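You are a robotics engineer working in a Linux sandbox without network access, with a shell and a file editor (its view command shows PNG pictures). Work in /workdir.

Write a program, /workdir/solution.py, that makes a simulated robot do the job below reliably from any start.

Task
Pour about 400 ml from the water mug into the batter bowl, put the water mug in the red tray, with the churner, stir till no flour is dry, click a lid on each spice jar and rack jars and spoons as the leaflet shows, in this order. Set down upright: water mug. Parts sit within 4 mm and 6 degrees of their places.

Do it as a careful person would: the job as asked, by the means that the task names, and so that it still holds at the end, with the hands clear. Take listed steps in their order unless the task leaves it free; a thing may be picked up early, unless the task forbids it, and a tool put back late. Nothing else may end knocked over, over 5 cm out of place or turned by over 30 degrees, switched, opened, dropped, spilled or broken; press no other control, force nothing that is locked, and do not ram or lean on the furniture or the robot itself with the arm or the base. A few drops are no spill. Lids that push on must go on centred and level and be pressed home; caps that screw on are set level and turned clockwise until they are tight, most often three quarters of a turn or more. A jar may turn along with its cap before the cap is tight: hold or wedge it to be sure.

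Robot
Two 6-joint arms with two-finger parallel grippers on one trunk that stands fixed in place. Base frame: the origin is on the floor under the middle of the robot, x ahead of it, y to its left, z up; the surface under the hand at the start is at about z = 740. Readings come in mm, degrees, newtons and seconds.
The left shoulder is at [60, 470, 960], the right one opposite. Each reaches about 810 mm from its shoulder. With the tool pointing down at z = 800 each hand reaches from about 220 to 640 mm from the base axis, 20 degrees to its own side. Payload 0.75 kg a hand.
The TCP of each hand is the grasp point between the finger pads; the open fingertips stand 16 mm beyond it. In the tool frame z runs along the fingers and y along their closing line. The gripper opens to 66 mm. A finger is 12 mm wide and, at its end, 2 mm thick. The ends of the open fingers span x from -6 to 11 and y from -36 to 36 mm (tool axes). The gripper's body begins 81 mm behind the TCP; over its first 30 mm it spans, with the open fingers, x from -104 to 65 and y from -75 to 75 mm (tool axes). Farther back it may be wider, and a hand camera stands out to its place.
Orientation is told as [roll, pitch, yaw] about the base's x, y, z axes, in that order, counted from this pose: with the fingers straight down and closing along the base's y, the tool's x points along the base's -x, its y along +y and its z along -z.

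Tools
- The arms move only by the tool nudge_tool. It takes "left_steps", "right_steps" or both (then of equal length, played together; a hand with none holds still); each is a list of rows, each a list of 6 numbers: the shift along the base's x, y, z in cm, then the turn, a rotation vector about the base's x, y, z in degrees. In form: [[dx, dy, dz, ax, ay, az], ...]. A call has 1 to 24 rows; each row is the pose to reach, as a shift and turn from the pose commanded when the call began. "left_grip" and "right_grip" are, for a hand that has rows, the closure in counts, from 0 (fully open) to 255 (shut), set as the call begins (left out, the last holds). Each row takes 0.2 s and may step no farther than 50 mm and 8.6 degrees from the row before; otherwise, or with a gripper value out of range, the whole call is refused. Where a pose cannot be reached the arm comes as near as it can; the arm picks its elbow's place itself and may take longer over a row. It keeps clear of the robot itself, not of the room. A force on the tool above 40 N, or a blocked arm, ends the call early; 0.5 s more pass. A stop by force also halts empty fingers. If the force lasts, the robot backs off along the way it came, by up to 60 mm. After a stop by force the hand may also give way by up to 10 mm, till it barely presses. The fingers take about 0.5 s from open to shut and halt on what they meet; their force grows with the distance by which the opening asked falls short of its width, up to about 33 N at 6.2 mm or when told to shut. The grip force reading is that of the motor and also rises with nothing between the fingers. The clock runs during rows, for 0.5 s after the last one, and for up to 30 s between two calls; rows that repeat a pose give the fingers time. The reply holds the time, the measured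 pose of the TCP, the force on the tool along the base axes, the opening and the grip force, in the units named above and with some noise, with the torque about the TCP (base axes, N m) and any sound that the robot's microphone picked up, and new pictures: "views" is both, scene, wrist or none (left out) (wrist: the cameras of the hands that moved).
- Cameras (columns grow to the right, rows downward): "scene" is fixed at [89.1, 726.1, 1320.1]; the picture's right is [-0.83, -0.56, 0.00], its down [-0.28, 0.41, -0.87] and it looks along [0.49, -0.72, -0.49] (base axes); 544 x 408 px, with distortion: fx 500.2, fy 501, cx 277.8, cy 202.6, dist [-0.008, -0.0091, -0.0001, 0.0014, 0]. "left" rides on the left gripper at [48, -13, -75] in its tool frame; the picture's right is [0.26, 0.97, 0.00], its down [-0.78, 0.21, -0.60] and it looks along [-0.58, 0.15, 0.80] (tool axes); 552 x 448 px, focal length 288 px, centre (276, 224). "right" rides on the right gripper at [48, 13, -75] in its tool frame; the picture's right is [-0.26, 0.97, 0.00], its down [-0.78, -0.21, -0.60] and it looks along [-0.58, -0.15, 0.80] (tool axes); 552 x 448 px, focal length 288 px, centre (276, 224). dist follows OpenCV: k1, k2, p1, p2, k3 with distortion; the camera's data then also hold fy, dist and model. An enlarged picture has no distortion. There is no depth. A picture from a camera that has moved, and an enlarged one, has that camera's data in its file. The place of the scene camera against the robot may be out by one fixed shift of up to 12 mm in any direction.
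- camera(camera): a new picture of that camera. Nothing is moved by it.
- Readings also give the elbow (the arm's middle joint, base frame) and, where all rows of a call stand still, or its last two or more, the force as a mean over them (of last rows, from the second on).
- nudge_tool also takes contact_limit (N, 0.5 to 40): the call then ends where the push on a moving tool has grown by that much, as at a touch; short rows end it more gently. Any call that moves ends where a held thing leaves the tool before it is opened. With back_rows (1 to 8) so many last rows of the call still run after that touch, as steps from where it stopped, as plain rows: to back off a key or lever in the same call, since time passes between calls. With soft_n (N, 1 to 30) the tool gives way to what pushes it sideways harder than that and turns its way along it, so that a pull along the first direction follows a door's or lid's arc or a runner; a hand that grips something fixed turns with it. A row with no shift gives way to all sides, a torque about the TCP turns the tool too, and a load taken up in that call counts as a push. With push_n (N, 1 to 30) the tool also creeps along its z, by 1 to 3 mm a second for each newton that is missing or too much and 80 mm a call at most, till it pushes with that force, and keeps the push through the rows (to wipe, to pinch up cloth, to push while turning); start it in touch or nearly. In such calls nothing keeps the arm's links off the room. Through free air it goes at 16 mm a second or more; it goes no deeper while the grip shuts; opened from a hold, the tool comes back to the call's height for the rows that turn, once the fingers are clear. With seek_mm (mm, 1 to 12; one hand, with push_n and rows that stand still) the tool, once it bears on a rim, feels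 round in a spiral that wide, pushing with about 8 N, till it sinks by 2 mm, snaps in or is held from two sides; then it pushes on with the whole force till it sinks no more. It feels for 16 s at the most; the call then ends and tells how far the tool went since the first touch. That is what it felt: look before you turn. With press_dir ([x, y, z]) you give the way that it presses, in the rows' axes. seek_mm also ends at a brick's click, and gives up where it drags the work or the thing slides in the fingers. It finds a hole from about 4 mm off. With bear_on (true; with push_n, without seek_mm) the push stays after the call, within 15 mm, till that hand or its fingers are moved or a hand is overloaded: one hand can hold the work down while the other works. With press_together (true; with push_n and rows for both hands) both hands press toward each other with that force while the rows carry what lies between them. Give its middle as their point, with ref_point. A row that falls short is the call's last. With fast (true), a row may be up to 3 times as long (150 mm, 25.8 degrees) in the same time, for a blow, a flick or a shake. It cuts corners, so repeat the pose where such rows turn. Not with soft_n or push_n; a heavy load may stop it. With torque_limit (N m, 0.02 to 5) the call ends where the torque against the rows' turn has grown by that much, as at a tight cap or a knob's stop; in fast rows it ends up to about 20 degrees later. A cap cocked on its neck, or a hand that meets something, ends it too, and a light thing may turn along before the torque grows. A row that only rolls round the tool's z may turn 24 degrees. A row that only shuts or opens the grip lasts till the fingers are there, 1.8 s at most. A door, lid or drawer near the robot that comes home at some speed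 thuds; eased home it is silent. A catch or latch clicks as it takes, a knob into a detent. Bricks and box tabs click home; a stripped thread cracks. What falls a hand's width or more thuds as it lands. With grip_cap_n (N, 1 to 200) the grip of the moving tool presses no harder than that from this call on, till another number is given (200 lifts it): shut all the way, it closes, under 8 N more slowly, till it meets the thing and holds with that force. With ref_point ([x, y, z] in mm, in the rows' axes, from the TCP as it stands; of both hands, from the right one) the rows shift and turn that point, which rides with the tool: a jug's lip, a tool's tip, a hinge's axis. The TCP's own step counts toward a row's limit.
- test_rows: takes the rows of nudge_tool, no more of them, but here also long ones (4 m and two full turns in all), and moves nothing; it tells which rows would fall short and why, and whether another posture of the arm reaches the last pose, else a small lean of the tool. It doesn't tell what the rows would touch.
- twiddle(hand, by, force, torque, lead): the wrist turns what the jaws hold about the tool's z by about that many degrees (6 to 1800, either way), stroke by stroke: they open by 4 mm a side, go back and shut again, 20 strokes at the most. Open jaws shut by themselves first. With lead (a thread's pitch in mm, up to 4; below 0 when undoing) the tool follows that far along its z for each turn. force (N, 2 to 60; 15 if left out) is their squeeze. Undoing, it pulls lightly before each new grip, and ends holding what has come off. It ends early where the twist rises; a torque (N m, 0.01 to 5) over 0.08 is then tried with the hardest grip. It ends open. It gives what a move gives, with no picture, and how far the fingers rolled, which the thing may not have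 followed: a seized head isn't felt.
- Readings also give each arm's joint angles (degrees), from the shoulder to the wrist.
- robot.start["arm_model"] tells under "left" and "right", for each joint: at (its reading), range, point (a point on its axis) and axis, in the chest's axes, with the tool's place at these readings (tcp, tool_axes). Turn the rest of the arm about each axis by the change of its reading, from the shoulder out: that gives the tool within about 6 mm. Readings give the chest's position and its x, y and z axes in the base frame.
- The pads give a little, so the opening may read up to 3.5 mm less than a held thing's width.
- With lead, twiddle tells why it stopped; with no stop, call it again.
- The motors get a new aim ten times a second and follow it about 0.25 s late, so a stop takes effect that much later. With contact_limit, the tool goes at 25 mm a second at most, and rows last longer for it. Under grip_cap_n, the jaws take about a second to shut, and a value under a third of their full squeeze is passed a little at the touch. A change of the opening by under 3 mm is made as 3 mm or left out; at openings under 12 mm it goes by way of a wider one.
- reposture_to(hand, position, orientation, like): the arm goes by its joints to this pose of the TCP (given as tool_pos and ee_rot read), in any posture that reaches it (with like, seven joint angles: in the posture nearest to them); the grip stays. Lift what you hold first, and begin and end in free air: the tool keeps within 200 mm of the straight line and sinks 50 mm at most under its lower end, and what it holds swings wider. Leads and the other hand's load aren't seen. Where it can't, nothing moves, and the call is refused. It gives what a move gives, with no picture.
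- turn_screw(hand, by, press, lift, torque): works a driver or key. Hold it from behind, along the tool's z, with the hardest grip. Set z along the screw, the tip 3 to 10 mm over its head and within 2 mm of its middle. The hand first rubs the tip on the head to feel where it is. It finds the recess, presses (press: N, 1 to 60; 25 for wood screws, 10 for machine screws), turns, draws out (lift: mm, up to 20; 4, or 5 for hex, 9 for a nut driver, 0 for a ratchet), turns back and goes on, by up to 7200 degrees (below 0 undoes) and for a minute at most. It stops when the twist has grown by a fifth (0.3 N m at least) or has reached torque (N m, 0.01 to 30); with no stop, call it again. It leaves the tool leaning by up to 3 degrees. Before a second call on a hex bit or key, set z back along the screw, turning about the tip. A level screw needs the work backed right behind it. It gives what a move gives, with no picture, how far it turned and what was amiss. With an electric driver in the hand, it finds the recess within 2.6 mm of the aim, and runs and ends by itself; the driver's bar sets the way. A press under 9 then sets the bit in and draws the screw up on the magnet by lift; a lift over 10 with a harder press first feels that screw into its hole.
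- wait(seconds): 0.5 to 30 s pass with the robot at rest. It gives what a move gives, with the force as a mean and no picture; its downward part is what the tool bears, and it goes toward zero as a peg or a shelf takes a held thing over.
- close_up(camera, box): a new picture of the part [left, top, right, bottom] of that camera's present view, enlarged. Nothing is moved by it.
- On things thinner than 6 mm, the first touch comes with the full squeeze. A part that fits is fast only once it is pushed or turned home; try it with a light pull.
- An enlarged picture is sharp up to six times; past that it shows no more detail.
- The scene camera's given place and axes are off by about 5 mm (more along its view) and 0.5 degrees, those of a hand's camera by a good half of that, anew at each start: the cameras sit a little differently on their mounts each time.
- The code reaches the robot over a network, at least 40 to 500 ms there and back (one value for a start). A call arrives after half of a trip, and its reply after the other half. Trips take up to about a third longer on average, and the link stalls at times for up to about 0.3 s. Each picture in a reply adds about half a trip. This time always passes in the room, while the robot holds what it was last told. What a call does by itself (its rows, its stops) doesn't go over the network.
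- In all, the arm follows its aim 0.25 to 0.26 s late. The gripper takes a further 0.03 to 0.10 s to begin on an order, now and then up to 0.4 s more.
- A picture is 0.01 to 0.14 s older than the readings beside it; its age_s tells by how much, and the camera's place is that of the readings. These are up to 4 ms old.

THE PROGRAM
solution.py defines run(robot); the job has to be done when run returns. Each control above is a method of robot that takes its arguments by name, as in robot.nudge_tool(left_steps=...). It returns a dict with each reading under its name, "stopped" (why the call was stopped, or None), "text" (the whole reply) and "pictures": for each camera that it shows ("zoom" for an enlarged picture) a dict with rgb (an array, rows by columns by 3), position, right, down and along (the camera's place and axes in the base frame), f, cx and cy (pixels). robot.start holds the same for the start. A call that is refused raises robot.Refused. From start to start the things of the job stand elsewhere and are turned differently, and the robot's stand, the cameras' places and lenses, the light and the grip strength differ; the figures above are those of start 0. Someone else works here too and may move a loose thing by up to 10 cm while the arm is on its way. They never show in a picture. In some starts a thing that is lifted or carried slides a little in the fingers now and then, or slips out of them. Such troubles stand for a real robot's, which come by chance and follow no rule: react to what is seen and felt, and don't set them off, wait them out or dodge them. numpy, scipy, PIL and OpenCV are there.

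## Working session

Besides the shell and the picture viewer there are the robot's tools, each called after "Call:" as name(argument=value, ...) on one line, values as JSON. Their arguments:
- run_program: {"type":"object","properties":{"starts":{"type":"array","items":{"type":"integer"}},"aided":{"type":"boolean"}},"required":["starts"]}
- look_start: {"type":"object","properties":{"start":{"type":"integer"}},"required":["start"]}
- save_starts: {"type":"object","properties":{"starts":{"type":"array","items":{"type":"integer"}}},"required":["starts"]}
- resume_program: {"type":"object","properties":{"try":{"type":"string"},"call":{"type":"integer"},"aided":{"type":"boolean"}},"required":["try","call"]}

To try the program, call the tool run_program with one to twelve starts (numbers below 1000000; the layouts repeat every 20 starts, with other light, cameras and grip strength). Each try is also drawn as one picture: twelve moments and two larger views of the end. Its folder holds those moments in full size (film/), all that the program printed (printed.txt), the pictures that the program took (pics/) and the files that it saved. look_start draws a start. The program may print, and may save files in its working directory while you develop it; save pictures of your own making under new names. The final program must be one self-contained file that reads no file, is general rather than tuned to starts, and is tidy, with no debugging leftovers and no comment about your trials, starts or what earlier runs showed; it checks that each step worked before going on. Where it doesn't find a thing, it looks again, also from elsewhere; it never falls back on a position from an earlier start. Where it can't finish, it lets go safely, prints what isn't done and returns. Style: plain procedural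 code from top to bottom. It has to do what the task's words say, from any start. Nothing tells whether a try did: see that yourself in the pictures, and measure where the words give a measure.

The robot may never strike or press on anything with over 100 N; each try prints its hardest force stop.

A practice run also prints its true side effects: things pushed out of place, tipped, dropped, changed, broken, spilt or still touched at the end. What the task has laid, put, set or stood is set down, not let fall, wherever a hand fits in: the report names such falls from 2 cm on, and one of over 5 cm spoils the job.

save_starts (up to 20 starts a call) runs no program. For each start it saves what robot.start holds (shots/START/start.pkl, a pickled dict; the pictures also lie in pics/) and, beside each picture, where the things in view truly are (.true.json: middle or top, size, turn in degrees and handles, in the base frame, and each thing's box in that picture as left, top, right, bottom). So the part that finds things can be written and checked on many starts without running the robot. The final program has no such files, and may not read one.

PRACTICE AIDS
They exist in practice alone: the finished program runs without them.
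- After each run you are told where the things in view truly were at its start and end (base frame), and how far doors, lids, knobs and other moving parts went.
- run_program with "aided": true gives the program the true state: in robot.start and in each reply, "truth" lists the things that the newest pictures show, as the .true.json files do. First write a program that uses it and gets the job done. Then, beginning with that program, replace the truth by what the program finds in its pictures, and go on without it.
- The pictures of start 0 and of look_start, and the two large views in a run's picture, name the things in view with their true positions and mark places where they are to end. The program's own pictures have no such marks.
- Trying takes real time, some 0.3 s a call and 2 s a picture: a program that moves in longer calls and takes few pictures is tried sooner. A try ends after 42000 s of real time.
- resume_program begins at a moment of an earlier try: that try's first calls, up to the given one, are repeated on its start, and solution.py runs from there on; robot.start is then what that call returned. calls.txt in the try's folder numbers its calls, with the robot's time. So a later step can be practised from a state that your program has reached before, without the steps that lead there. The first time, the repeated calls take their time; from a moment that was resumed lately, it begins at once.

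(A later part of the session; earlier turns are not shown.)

```bash
cd /workdir && wc parts/*.py && ls runs | tail -30
```

```text
    75    208   1752 parts/a_head.py
   267   1487  11577 parts/b_arm.py
   179   1056   8626 parts/c_view.py
   448   3230  23464 parts/d_things.py
    72    619   4846 parts/dbg.py
   310   1783  13822 parts/e_plan.py
   322   1947  14595 parts/f_hands.py
   224   1293  10175 parts/g_batter.py
   214   1082   8764 parts/h_spices.py
    68    277   2497 parts/i_run.py
  2179  12982 100118 total
020_start2
020_start3
020_start4
020_start5
020_start7
020_start8
020_start9
021_start30
021_start31
021_start32
021_start33
021_start34
021_start35
021_start36
021_start37
021_start38
021_start39
022_start9
023_start40
023_start41
023_start42
023_start43
023_start44
023_start45
023_start46
023_start47
023_start48
023_start49
023_start51
023_start57
```

```bash
cd /workdir && cat parts/a_head.py parts/b_arm.py
```

```text
"""Pour, stir, close the spice jars and fill the rack.

Lengths are in mm and angles in degrees, in the robot's base frame.
"""
from itertools import islice, product
from types import SimpleNamespace as Record

import cv2
import numpy as np
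from scipy.spatial.transform import Rotation

TABLE = 740.0
UP = np.array([0.0, 0.0, 1.0])

state = Record()


class Trouble(Exception):
    """A step did not work out."""


# ---------------------------------------------------------------- geometry

def rot_z(angle):
    c, s = np.cos(np.radians(angle)), np.sin(np.radians(angle))
    return np.array([[c, -s, 0], [s, c, 0], [0, 0, 1]])


def rot_y(angle):
    c, s = np.cos(np.radians(angle)), np.sin(np.radians(angle))
    return np.array([[c, 0, s], [0, 1, 0], [-s, 0, c]])


def turn(vector):
    return Rotation.from_rotvec(vector, degrees=True).as_matrix()


def turn_vector(matrix):
    return Rotation.from_matrix(matrix).as_rotvec(degrees=True)


def heading(vector):
    return np.degrees(np.arctan2(vector[1], vector[0]))


def direction(angle):
    return rot_z(angle)[:, 0]


def wrap(angle, period=360):
    return (angle + period / 2) % period - period / 2


def length(vector):
    return np.linalg.norm(vector, axis=-1)


def unit(vector):
    return vector / np.maximum(length(vector), 1e-9)[..., None]


def at(place, height):
    """The point this high above the table over a place."""
    return np.array([place[0], place[1], TABLE + height])


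def apart(a, b):
    return float(np.hypot(a[0] - b[0], a[1] - b[1]))


def slopes(function, x, step):
    """A function's value and its Jacobian by finite differences."""
    value = function(x)
    return value, np.array([(function(x + d) - value) / step for d in np.eye(len(x)) * step]).T


# -------------------------------------------------------------- kinematics

SHOULDER = {'left': np.array([60.0, 470, 960]), 'right': np.array([60.0, -470, 960])}
SIDE = {'left': -1, 'right': 1}
OTHER = {'left': 'right', 'right': 'left'}
UPPER_ARM, ELBOW_BEND, FOREARM, HAND = 305.85, 11.227, 300.0, 199.8
JOINT_MIN = np.array([-170, -100, 19, -170, -100, -170])
JOINT_MAX = np.array([170, 67, 172, 170, 122, 170])
POINTING_DOWN = np.diag([-1.0, 1, -1])
FULL_GAP = 66.0


def tool_axes(azimuth, tilt=0, roll=0):
    """Tool axes: tilted from straight down toward the azimuth, then rolled about the fingers."""
    return rot_z(azimuth) @ rot_y(-tilt) @ POINTING_DOWN @ rot_z(roll)


def links(hand, q):
    """Elbow, wrist and tool axes of the nominal arm."""
    waist = rot_z(SIDE[hand] * q[0])
    elbow = SHOULDER[hand] + waist @ rot_y(q[1] + ELBOW_BEND)[:, 2] * UPPER_ARM
    forearm = waist @ rot_y(q[1] + q[2])
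    axes = forearm @ rot_z(SIDE[hand] * q[3]) @ rot_y(q[4]) @ rot_z(SIDE[hand] * q[5])
    return elbow, elbow + forearm[:, 2] * FOREARM, axes


def nominal_pose(hand, q):
    _, wrist, axes = links(hand, q)
    return wrist + axes[:, 2] * HAND, axes


def nominal_joints(hand, point, axes, near):
    """Elbow-up joint angles for a pose, with the wrist nearest to `near`."""
    side = SIDE[hand]
    wrist = point - axes[:, 2] * HAND - SHOULDER[hand]
    bend = np.arccos(np.clip((wrist @ wrist - UPPER_ARM ** 2 - FOREARM ** 2) / (2 * UPPER_ARM * FOREARM), -1, 1))
    lift = np.degrees(np.arctan2(np.hypot(wrist[0], wrist[1]), wrist[2])
                      - np.arctan2(FOREARM * np.sin(bend), UPPER_ARM + FOREARM * np.cos(bend)))
    bend = np.degrees(bend)
    m = (rot_z(heading(wrist)) @ rot_y(lift + bend)).T @ axes
    choices = [np.array([side * heading(wrist), lift - ELBOW_BEND, bend + ELBOW_BEND,
                         side * heading(s * m[:, 2]), s * np.degrees(np.arccos(np.clip(m[2, 2], -1, 1))),
                         side * heading([-s * m[2, 0], s * m[2, 1]])]) for s in (1, -1)]
    return min(choices, key=lambda q: abs(q[3] - near[3]))


def tool_pose(hand, q=None, errors=None):
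    """Where the tool truly is. The errors: joint offsets, shift and tilt of the arm's base."""
    arm = state.arms[hand]
    errors = arm.errors if errors is None else errors
    point, axes = nominal_pose(hand, (arm.q if q is None else q) + errors[:6])
    tilt = turn([errors[9], errors[10], 0])
    return SHOULDER[hand] + errors[6:9] + tilt @ (point - SHOULDER[hand]), tilt @ axes


def joints_for(hand, point, axes, near=np.zeros(6)):
    """The joint readings at which the tool truly has this pose."""
    errors = state.arms[hand].errors
    back = turn([errors[9], errors[10], 0]).T
    point = SHOULDER[hand] + back @ (point - SHOULDER[hand] - errors[6:9])
    return nominal_joints(hand, point, back @ axes, near) - errors[:6]


def within_limits(q):
    return bool(np.all(q > JOINT_MIN) and np.all(q < JOINT_MAX))


def azimuth_to(hand, place):
    return heading(np.asarray(place)[:2] - SHOULDER[hand][:2])


def nearer_hand(place):
    return min(SIDE, key=lambda hand: apart(SHOULDER[hand], place))


# ------------------------------------------------------------------ motion

JOINT_PLAY = np.array([0.15, 0.8, 0.35, 0.17, 0.3, 0.17])
JOINT_STIFFNESS = np.array([2.0, 5.5, 5.5, 1.5, 1.9, 1.0])  # N m per degree
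JOINT_STILL = np.array([0.03, 0.08, 0.05, 0.07, 0.07, 0.2])


def sag(hand, q):
    """How far the shoulder and elbow give under the arm's own weight."""
    elbow, wrist, axes = links(hand, q)
    e, w, t = [(p - SHOULDER[hand]) @ direction(SIDE[hand] * q[0]) / 1000
               for p in (elbow, wrist, wrist + 90 * axes[:, 2])]
    beyond_elbow = 7.8 * 0.55 * (w - e) + 7.4 * (t - e)
    return np.array([0, 0.15 * (beyond_elbow + (7.8 * 1.7 + 7.4) * e), 0.06 * beyond_elbow, 0, 0, 0])


def read_pose(reply, hand):
    axes = Rotation.from_euler('xyz', reply[hand + '_ee_rot'], degrees=True).as_matrix() @ POINTING_DOWN
    return np.array(reply[hand + '_tool_pos'], float), axes


def take_readings(reply):
    state.snaps += 'snap' in reply['text'].partition('heard')[2]
    for hand, arm in state.arms.items():
        arm.q = np.array(reply[hand + '_joint angles'], float)[[0, 1, 3, 4, 5, 6]]
        finer = nominal_joints(hand, *read_pose(reply, hand), arm.q)
        arm.q = np.where(abs(finer - arm.q) < 0.12, (finer + arm.q) / 2, arm.q)
        arm.gap = float(reply[hand + '_finger_gap'])
    return reply


def in_steps(poses):
    """The poses after the first, with more put in wherever a step is too long for one row."""
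    steps = []
    for (point, axes), (next_point, next_axes) in zip(poses, poses[1:]):
        spin = turn_vector(next_axes @ axes.T)
        count = int(max(length(next_point - point) / 47, length(spin) / 8.2)) + 1
        steps += [(point + t * (next_point - point), turn(t * spin) @ axes) for t in np.arange(1, count + 1) / count]
    return steps


def command(hand, aims, gap=None, **options):
    """Send joint aims as rows, and the opening of the fingers with them."""
    arm = state.arms[hand]
    poses = in_steps([arm.aim] + [nominal_pose(hand, q) for q in aims])
    if gap is not None:
        options[hand + '_grip'] = int(round(255 * (1 - np.clip(gap / FULL_GAP, 0, 1))))
    for first in range(0, len(poses), 24):
        (point, axes), part = arm.aim, poses[first:first + 24]
        options[hand + '_steps'] = [np.r_[(p - point) / 10, turn_vector(r @ axes.T)].tolist() for p, r in part]
        try:
            reply = take_readings(state.robot.nudge_tool(**options))
        except state.robot.Refused as refusal:
            raise Trouble('a move of the %s arm was refused: %s' % (hand, refusal))
        arm.aim = read_pose(reply, hand) if reply['stopped'] else part[-1]
        arm.aim_q = nominal_joints(hand, *arm.aim, arm.q)
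        arm.adrift = arm.adrift or bool(reply['stopped']) or 'out of reach' in reply['text']
        if reply['stopped']:
            break
    return reply


def fix_aim(hand, point, axes):
    """Rows count from the last commanded pose, which a stop leaves unsure: command a known one."""
    arm = state.arms[hand]
    angles = Rotation.from_matrix(axes @ POINTING_DOWN).as_euler('xyz', degrees=True)
    try:
        take_readings(state.robot.reposture_to(hand=hand, position=point.tolist(), orientation=angles.tolist(),
                                               like=np.insert(arm.q, 2, 0).tolist()))
    except state.robot.Refused:
        return
    arm.aim, arm.aim_q = (point, axes), nominal_joints(hand, point, axes, arm.q)
    arm.lag, arm.adrift = np.array([-JOINT_PLAY, JOINT_PLAY]), False


def follow(hand, path, in_touch=False, since=None):
    """Run through joint readings, leading each joint by the lag it shows in its direction of travel.

    That direction is judged from the present readings, or from `since` where a move is made in steps.
    """
    arm = state.arms[hand]
    for first in range(0, len(path), 23):
        start = anchor = arm.q if since is None else since
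        aim, sense, aims = arm.aim_q, np.zeros(6), []
        for q in path[first:first + 23]:
            moves = abs(q - anchor) > JOINT_STILL
            sense = np.where(moves, np.sign(q - anchor), sense)
            anchor = np.where(moves, q, anchor)
            lead = np.where(sense > 0, arm.lag[1], arm.lag[0]) - sag(hand, q)
            aim = np.where(sense != 0, q + lead, aim)
            aims.append(aim)
        reply = command(hand, aims + [aim])
        if reply['stopped']:
            raise Trouble('the %s arm was stopped: %s' % (hand, reply['stopped']))
        if not in_touch:
            miss = np.clip(q - arm.q, -0.8, 0.8) * (sense != 0)
            weight = np.where(abs(q - start) > 1, 0.5, 0.7)
            arm.lag += weight * miss * np.array([np.where(sense < 0, 1, 0.4), np.where(sense > 0, 1, 0.4)])
            play = np.clip((arm.lag[1] - arm.lag[0]) / 2, 0.6 * JOINT_PLAY, 1.6 * JOINT_PLAY)
            arm.lag = arm.lag.mean(0) + [-play, play]


def eased(count):
    t = np.arange(1, count + 1) / count
    return t * t * (3 - 2 * t)


def row_count(hand, path, speed):
    poses = [nominal_pose(hand, q) for q in path]
    way = sum(max(length(b[0] - a[0]) / 24, length(turn_vector(b[1] @ a[1].T)) / 4.2)
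              for a, b in zip(poses, poses[1:]))
    return int(np.ceil(way / speed)) + 1


def swing(hand, goal, speed=1.0):
    """Move evenly in joint space."""
    start = state.arms[hand].q
    count = row_count(hand, np.linspace(start, goal, 7), speed)
    follow(hand, [start + t * (goal - start) for t in eased(count)])


def joint_path(hand, poses, near):
    """Joint readings for a run of tool poses, each next to the one before."""
    path = [near]
    for point, axes in poses:
        path.append(joints_for(hand, point, axes, path[-1]))
    return path[1:]


def straight_path(hand, point, axes, shares):
    start, start_axes = tool_pose(hand)
    spin = turn_vector(axes @ start_axes.T)
    return joint_path(hand, [(start + t * (point - start), turn(t * spin) @ start_axes) for t in shares], state.arms[hand].q)


def slide(hand, point, axes, speed=1.0, in_touch=False):
    """Move the tool along a straight line, unless that would flip the wrist."""
    count = row_count(hand, straight_path(hand, point, axes, np.linspace(0, 1, 4)), speed)
    path = straight_path(hand, point, axes, eased(count))
    if abs(path[-1][3]) > 100:
        swing(hand, joints_for(hand, point, axes), speed)
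    else:
        follow(hand, path, in_touch)


def step_to(hand, point, axes, in_touch=False, since=None):
    follow(hand, [joints_for(hand, point, axes, state.arms[hand].q)], in_touch, since)


def settle(hand, point, axes, across, height, offset=np.zeros(3)):
    """Correct until a point of the tool, given by its offset, is where this pose puts it. Sticky joints get more leeway."""
    for leeway in (1, 1, 1.2, 1.4, 1.7, 2, 2.3, 2.6):
        now, now_axes = tool_pose(hand)
        miss = now + now_axes @ offset - point - axes @ offset
        if length(miss[:2]) < leeway * across and abs(miss[2]) < leeway * height:
            return
        step_to(hand, point, axes)


def set_gap(hand, gap):
    """Work the fingers, the arm at rest. Gives the opening they come to."""
    arm = state.arms[hand]
    command(hand, [arm.aim_q] * 4, gap=gap)
    return arm.gap


def bear_down(hand, force, rest):
    """Push straight down at the TCP, by aiming each joint beyond the aim `rest` that it had at the touch."""
    arm = state.arms[hand]
    levers = slopes(lambda q: nominal_pose(hand, q)[0], arm.q, 0.01)[1]
    goal = rest + np.degrees(levers.T @ (-force * UP)) / 1000 / JOINT_STIFFNESS
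    command(hand, [arm.aim_q + t * (goal - arm.aim_q) for t in (0.3, 0.6, 0.85, 1, 1, 1)])


def start_arms(robot):
    state.robot, state.snaps = robot, 0
    state.arms = {hand: Record(errors=np.zeros(17), lag=np.array([-JOINT_PLAY, JOINT_PLAY]), load=None, adrift=True,
                               table_colour=np.array([-0.19, -0.13, 5.0])) for hand in SIDE}
    take_readings(robot.start)
    for hand, arm in state.arms.items():
        point, axes = read_pose(robot.start, hand)
        arm.lens = robot.start['pictures'][hand]
        arm.mount = (axes.T @ (arm.lens['position'] - point), axes.T @ camera_axes(arm.lens))
        arm.aim, arm.aim_q = (point, axes), arm.q
        fix_aim(hand, point + 10 * UP, POINTING_DOWN)


def camera_axes(picture):
    u, _, v = np.linalg.svd(np.c_[picture['right'], picture['down'], picture['along']])
    return u @ v
```

```bash
cd /workdir && cat parts/e_plan.py
```

```text
# ------------------------------------------------------------- keeping clear

# Boxes round the rail, the bracket, the camera and the wrist: x from, x to, half width, z from, z to.
HAND_BOXES = ((-36, 36, 75, -111, -81), (-104, -36, 32, -125, -81), (38, 65, 26, -88, -62), (-40, 40, 42, -215, -111))
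HAND_POINTS = np.array([(x, y, z) for x0, x1, half, z0, z1 in HAND_BOXES
                        for x in np.linspace(x0, x1, 4) for y in np.linspace(-half, half, 2 + half // 12)
                        for z in np.linspace(z0, z1, 2 + (z1 - z0) // 40)])
FINGER_POINTS = np.array([FINGER[k:k + 4] + t * (FINGER[k + 4:k + 8] - FINGER[k:k + 4])
                          for k in (0, 4) for t in np.linspace(0, 1, 6)]).reshape(-1, 3)
STAND_FRONT = 190.0


def arm_points(hand, path, gap):
    """Points on the hand and forearm, and points on the fingers, all along a path."""
    local = np.concatenate([(FINGER_POINTS + [0, gap / 2, 0]) * [1, side, 1] for side in (-1, 1)])
    body, fingers = [], []
    for q in path:
        point, axes = tool_pose(hand, q)
        body += [point + HAND_POINTS @ axes.T, np.linspace(*links(hand, q)[:2], 8) - 45 * UP]
        fingers.append(point + local @ axes.T)
    return np.concatenate(body), np.concatenate(fingers)


def clearance(points, things):
    """The least distance of points from these things, the leaflet behind the rack and the robot's stand."""
    least = np.maximum(points[:, 0] - STAND_FRONT + 30, points[:, 2] - TABLE - 130).min()
    if state.leaflet:
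        x, y, z = to_local(state.leaflet, points).T
        least = min(least, np.max([(LEAFLET_LEAN * z - x - 4) * 0.92, abs(y) - LEAFLET_HALF - 3, z - LEAFLET_HEIGHT], axis=0).min())
    points = points[points[:, 2] < TABLE + MUG_HEIGHT + 40]
    for thing in things if len(points) else ():
        x, y, z = to_local(thing, points).T
        for x0, x1, y0, y1, margin, top in BULK[thing.kind]:
            across, above = box_distance(x, y, x0, x1, y0, y1) - margin, z - top
            least = min(least, np.where((across > 0) & (above > 0), np.hypot(across, above), np.maximum(across, above)).min())
    return least


def path_clearance(hand, path):
    """The least distance of an arm and its load from anything, the table included."""
    arm = state.arms[hand]
    points = list(arm_points(hand, path, arm.gap))
    if arm.load:
        load = to_world(arm.grasp, bulk_points(arm.load))
        points += [point + load @ axes.T for point, axes in (tool_pose(hand, q) for q in path)]
    points = np.concatenate(points)
    return min(clearance(points, known_things()), points[:, 2].min() - TABLE)


def raised(hand, q, height):
    """The same hand pose lifted to a height, and drawn in as far as that takes."""
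    point, axes = tool_pose(hand, q)
    if height <= point[2] - TABLE:
        return q
    for back in range(0, 200, 15):
        lifted = joints_for(hand, at(point, height) - back * direction(azimuth_to(hand, point)), axes)
        if within_limits(lifted):
            return lifted
    return q


def forward(axes):
    """The heading at right angles to the closing line, away from the hand's camera."""
    return heading(np.cross(axes[:, 1], UP))


def squared(hand, point, axes):
    """Tool axes turned about the vertical to face away from the shoulder."""
    return rot_z(azimuth_to(hand, point) - forward(axes)) @ axes


def travel(hand, goal):
    """Go to a joint pose by the lowest way that keeps clear. The mug goes slowly and stays upright."""
    arm = state.arms[hand]
    other = OTHER[hand]
    if SIDE[other] * tool_pose(other)[0][1] > -380 and state.arms[other].load is not the('mug'):
        park(other)
    if arm.adrift:
        fix_aim(hand, *arm.aim)
    with_mug = arm.load is the('mug')
    need = 30 if with_mug else 22
    need_at_ends = min(need, path_clearance(hand, [arm.q, goal]) - 2)
    far = with_mug or apart(tool_pose(hand)[0], tool_pose(hand, goal)[0]) > 120

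    def room(*corners):
        return path_clearance(hand, np.concatenate([np.linspace(a, b, 2 + int(abs(a - b).max() / 4))
                                                    for a, b in zip(corners, corners[1:])]))

    ways = []
    for height in (0, 130, 165, 200, 240, 275, 310)[far:]:
        tops = [raised(hand, q, height) for q in (arm.q, goal)]
        if with_mug:
            tops[1:1] = [joints_for(hand, point, squared(hand, point, axes))
                         for point, axes in (tool_pose(hand, q) for q in tops)]
        at_ends = min(room(arm.q, tops[0]), room(tops[-1], goal)) - need_at_ends
        ways.append((min(at_ends + 2, room(*tops) - (need if height else need_at_ends)), tops + [goal]))
        if ways[-1][0] > 0:
            break
    for corner in max(ways, key=lambda way: way[0])[1]:
        if abs(corner - arm.q).max() > 0.7:
            swing(hand, corner, 0.45 if with_mug else 1.0)


def park(hand):
    """Go up and aside, clear of the table's things and of the other arm."""
    swing(hand, raised(hand, state.arms[hand].q, 260))
    swing(hand, joints_for(hand, SHOULDER[hand] + [280, -SIDE[hand] * 30, 90], tool_axes(0)))


def strain(q):
    """How awkward a posture is for fine work."""
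    if not within_limits(q) or abs(q[3]) > 80:
        return np.inf
    return (q[3] / 45) ** 2 + (q[5] / 120) ** 2 + max(0, 48 - q[2]) / 7 + max(0, q[1] - 60) / 4 + max(0, 12 - abs(q[4])) / 3


# ----------------------------------------------------------------- looking

SURVEY = {  # reach, azimuth, height, tilt, roll
    'right': [(350, 25, 310, 20, 90), (330, 35, 230, -25, 60), (380, 20, 270, -25, 30), (410, 40, 230, -15, 15),
              (400, 35, 340, 5, 0), (330, 5, 320, -25, 0), (440, -5, 260, -5, -15), (270, 45, 250, 30, -45),
              (390, 45, 340, 10, -105), (480, 25, 250, 35, -135)],
    'left': [(510, -55, 360, 10, -150), (450, -50, 240, 10, -135), (370, -35, 260, 30, -135), (490, -65, 270, 35, -105),
             (420, -50, 300, -15, -30), (460, -15, 330, 25, 0), (270, -15, 300, 10, 30), (430, -35, 250, -25, 60),
             (450, -15, 240, 40, 105), (500, 0, 300, 30, 150)],
}
WANTED_SHARE = {'rack': 0.55, 'churner': 0.6, 'bowl': 0.85, 'tray': 0.75}


def take_view(hand):
    """A picture from a hand at rest."""
    return make_view(hand, command(hand, [state.arms[hand].aim_q], views='wrist')['pictures'][hand])


def enlarge(view, point, radius):
    """An enlarged picture of the part of a view round a point."""
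    half = radius * view.f / ((point - view.place) @ view.axes[:, 2])
    box = np.clip(project(view, point) + [[-half], [half]], 0, view.free.shape[::-1])
    try:
        reply = state.robot.close_up(camera=view.hand, box=[int(side) for side in box.ravel()])
    except state.robot.Refused:
        return view
    return make_view(view.hand, reply['pictures']['zoom'])


def survey_views(swerve):
    """Pictures of the whole table from the empty hands, with all poses swung aside by an angle."""
    views = []
    for hand in SIDE:
        park(hand)
    for hand, poses in SURVEY.items():
        if not state.arms[hand].load:
            set_gap(hand, FULL_GAP)
            for reach, azimuth, height, tilt, roll in poses:
                point = at(SHOULDER[hand] + reach * direction(azimuth + swerve), height)
                swing(hand, joints_for(hand, point, tool_axes(azimuth + swerve, tilt, roll)))
                views.append(take_view(hand))
            park(hand)
    return views


def survey():
    """Calibrate the arms and find everything, with more pictures as long as something is missing."""
    views = []
    for swerve in (0, -12, 10):
        views += survey_views(swerve)
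        calibrate(views)
        if state.leaflet and len(known_things()) == len(state.things):
            break
    for thing in known_things():
        thing.home = Record(origin=thing.origin, axes=thing.axes)


def eye_pose(hand, target, distance, azimuth, tilt, roll=0):
    """Joint readings that put a point into the free middle of the hand's picture."""
    axes = tool_axes(azimuth, tilt, roll)
    return joints_for(hand, target - axes @ [48 - 0.31 * distance, 0, 0.95 * distance - 75], axes)


def views_round(place):
    """Three pictures of the table round a place, from the nearer empty hand."""
    hand = min(SIDE, key=lambda hand: apart(SHOULDER[hand], place) + 999 * bool(state.arms[hand].load))
    if not state.arms[hand].load:
        set_gap(hand, FULL_GAP)
    views = []
    for roll in (-65, 0, 65):
        poses = [eye_pose(hand, at(place, 30), 350, azimuth_to(hand, place), tilt, roll) for tilt in range(-15, 60, 12)]
        for q in [q for q in poses if strain(q) < 4 and path_clearance(hand, [q]) > 30][:1]:
            travel(hand, q)
            views.append(take_view(hand))
    return views


def move_contents(support, before):
    """What stands in the rack or the tray has gone along with it."""
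    for thing in known_things():
        if thing.support is support:
            thing.origin, thing.axes = to_world(support, to_local(before, thing.origin)), support.axes @ before.axes.T @ thing.axes
            loosen(thing, 3, 3)


def find_in(views):
    before = [posed(thing, thing.origin, thing.axes) for thing in state.things]
    found = place_things(views) if views else []
    for thing in found:
        loosen(thing, 20, 20)
        move_contents(thing, before[thing.number])
    for shift in (8, 2) if found else ():
        for view in views:
            view.sightings = [fit for thing in found for fit in sightings_of(thing, [view], shift)]
        absorb(views)
    for thing in found:
        if not thing.home or (thing.kind == 'rack' and apart(thing.origin, thing.home.origin) > 50):
            thing.home = Record(origin=thing.origin, axes=thing.axes)


def find_lost():
    """Look for what is lost: first where it last was, then all over the table. The rest is 'missing'."""
    for thing in state.things:
        if thing.status == 'lost' and thing.home:
            find_in(views_round(thing.origin))
    for swerve in (5, -8):
        if any(thing.status == 'lost' for thing in state.things):
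            find_in(survey_views(swerve))
    for thing in state.things:
        if thing.status == 'lost':
            thing.status = 'missing'


def measure(view, target):
    """Refine a thing's place by a view. False if it does not show about where it was thought to be."""
    view.sightings = []
    if target.kind == 'bowl':
        clarity, place = match_rim([enlarge(view, at(target.origin, BOWL_HEIGHT), 115)], target.origin, 18, 1)
        if clarity < 2.5:
            return False
        target.origin = place
    else:
        fit = sight(view, target, (8, 8, 1, 0, 0, 5), (20, 10, 5, 3))
        if not convincing(fit):
            return False
        jump = apart(fit.origin, target.origin)
        target.origin, target.axes = at(fit.origin, target.origin[2] - TABLE), fit.axes
        loosen(target, max(0.7, jump), 0.3 if jump < 2 else 3)
        view.sightings = [fit]
    for thing in known_things(target):
        if not thing.support:
            view.sightings += [fit for fit in sightings_of(thing, [view], 3) if apart(fit.origin, thing.origin) < 2.5]
    absorb([view])
    return True


def vantages(hand, target, point, axes):
    """Joint poses near a working pose from which a thing shows well, the best first."""
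    arm = state.arms[hand]
    view = blank_view(hand, arm.q, arm.lens)
    tilt = np.degrees(np.arccos(-axes[2, 2]))
    edges = to_world(target, np.concatenate([piece[1] for piece in outline(target, 300 * UP)]))
    choices = []
    for steeper in (0,) if tilt < 15 else np.arange(0, tilt + 1, 14):
        turned = turn(steeper * unit(np.cross(UP, axes[:, 2]))) @ axes
        for x, y, z in product((0, -22, -50, 30), (0, -60, 60, -120, 120), (-85, -110, -145, -190, -250)):
            eye = point + turned @ [x, y, z]
            view.q = joints_for(hand, eye, turned)
            if strain(view.q) < 7:
                view.place, view.axes = camera_pose(view)
                share = min(in_sight(view, target, edges).mean() / WANTED_SHARE.get(target.kind, 0.95), 1)
                slant = max(0, 0.8 - unit(view.place - edges.mean(0))[2])
                choices.append((length(eye - point) / 120 + abs(y) / 100 + steeper / 50 + 6 * slant - 5 * share, view.q))
    tried = []
    for _, q in sorted(choices, key=lambda choice: choice[0]):
        eye = tool_pose(hand, q)[0]
        if all(length(eye - other) > 50 for other in tried) and path_clearance(hand, [q]) > 14:
            tried.append(eye)
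            yield q


def lose(thing):
    thing.status = 'lost'
    raise Trouble('the %s is not where it was' % thing.name)


def measure_from(hand, target, poses):
    """Measure a thing from the first of these joint poses, and from the next if it does not show."""
    was = target.origin
    for q in islice(poses, 2):
        travel(hand, q)
        if measure(take_view(hand), target):
            break
    else:
        lose(target)
    if apart(was, target.origin) > 15:
        raise Trouble('the %s has moved' % target.name)


def inspect(hand, target, point, axes):
    """Measure a thing from near a working pose."""
    measure_from(hand, target, vantages(hand, target, point, axes))


def watch(hand, target):
    """Measure a thing from afar, out of the other hand's way."""
    def easiest(swerve):
        poses = [(distance / 150 + tilt / 15, eye_pose(hand, at(target.origin, 70), distance,
                                                       azimuth_to(hand, target.origin) + swerve, tilt))
                 for distance, tilt in product((380, 440, 500, 560), range(12, 50, 6))]
        return min(poses, key=lambda pose: pose[0] + strain(pose[1]) + 99 * (path_clearance(hand, [pose[1]]) < 30))[1]

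    measure_from(hand, target, map(easiest, (0, 18)))
```

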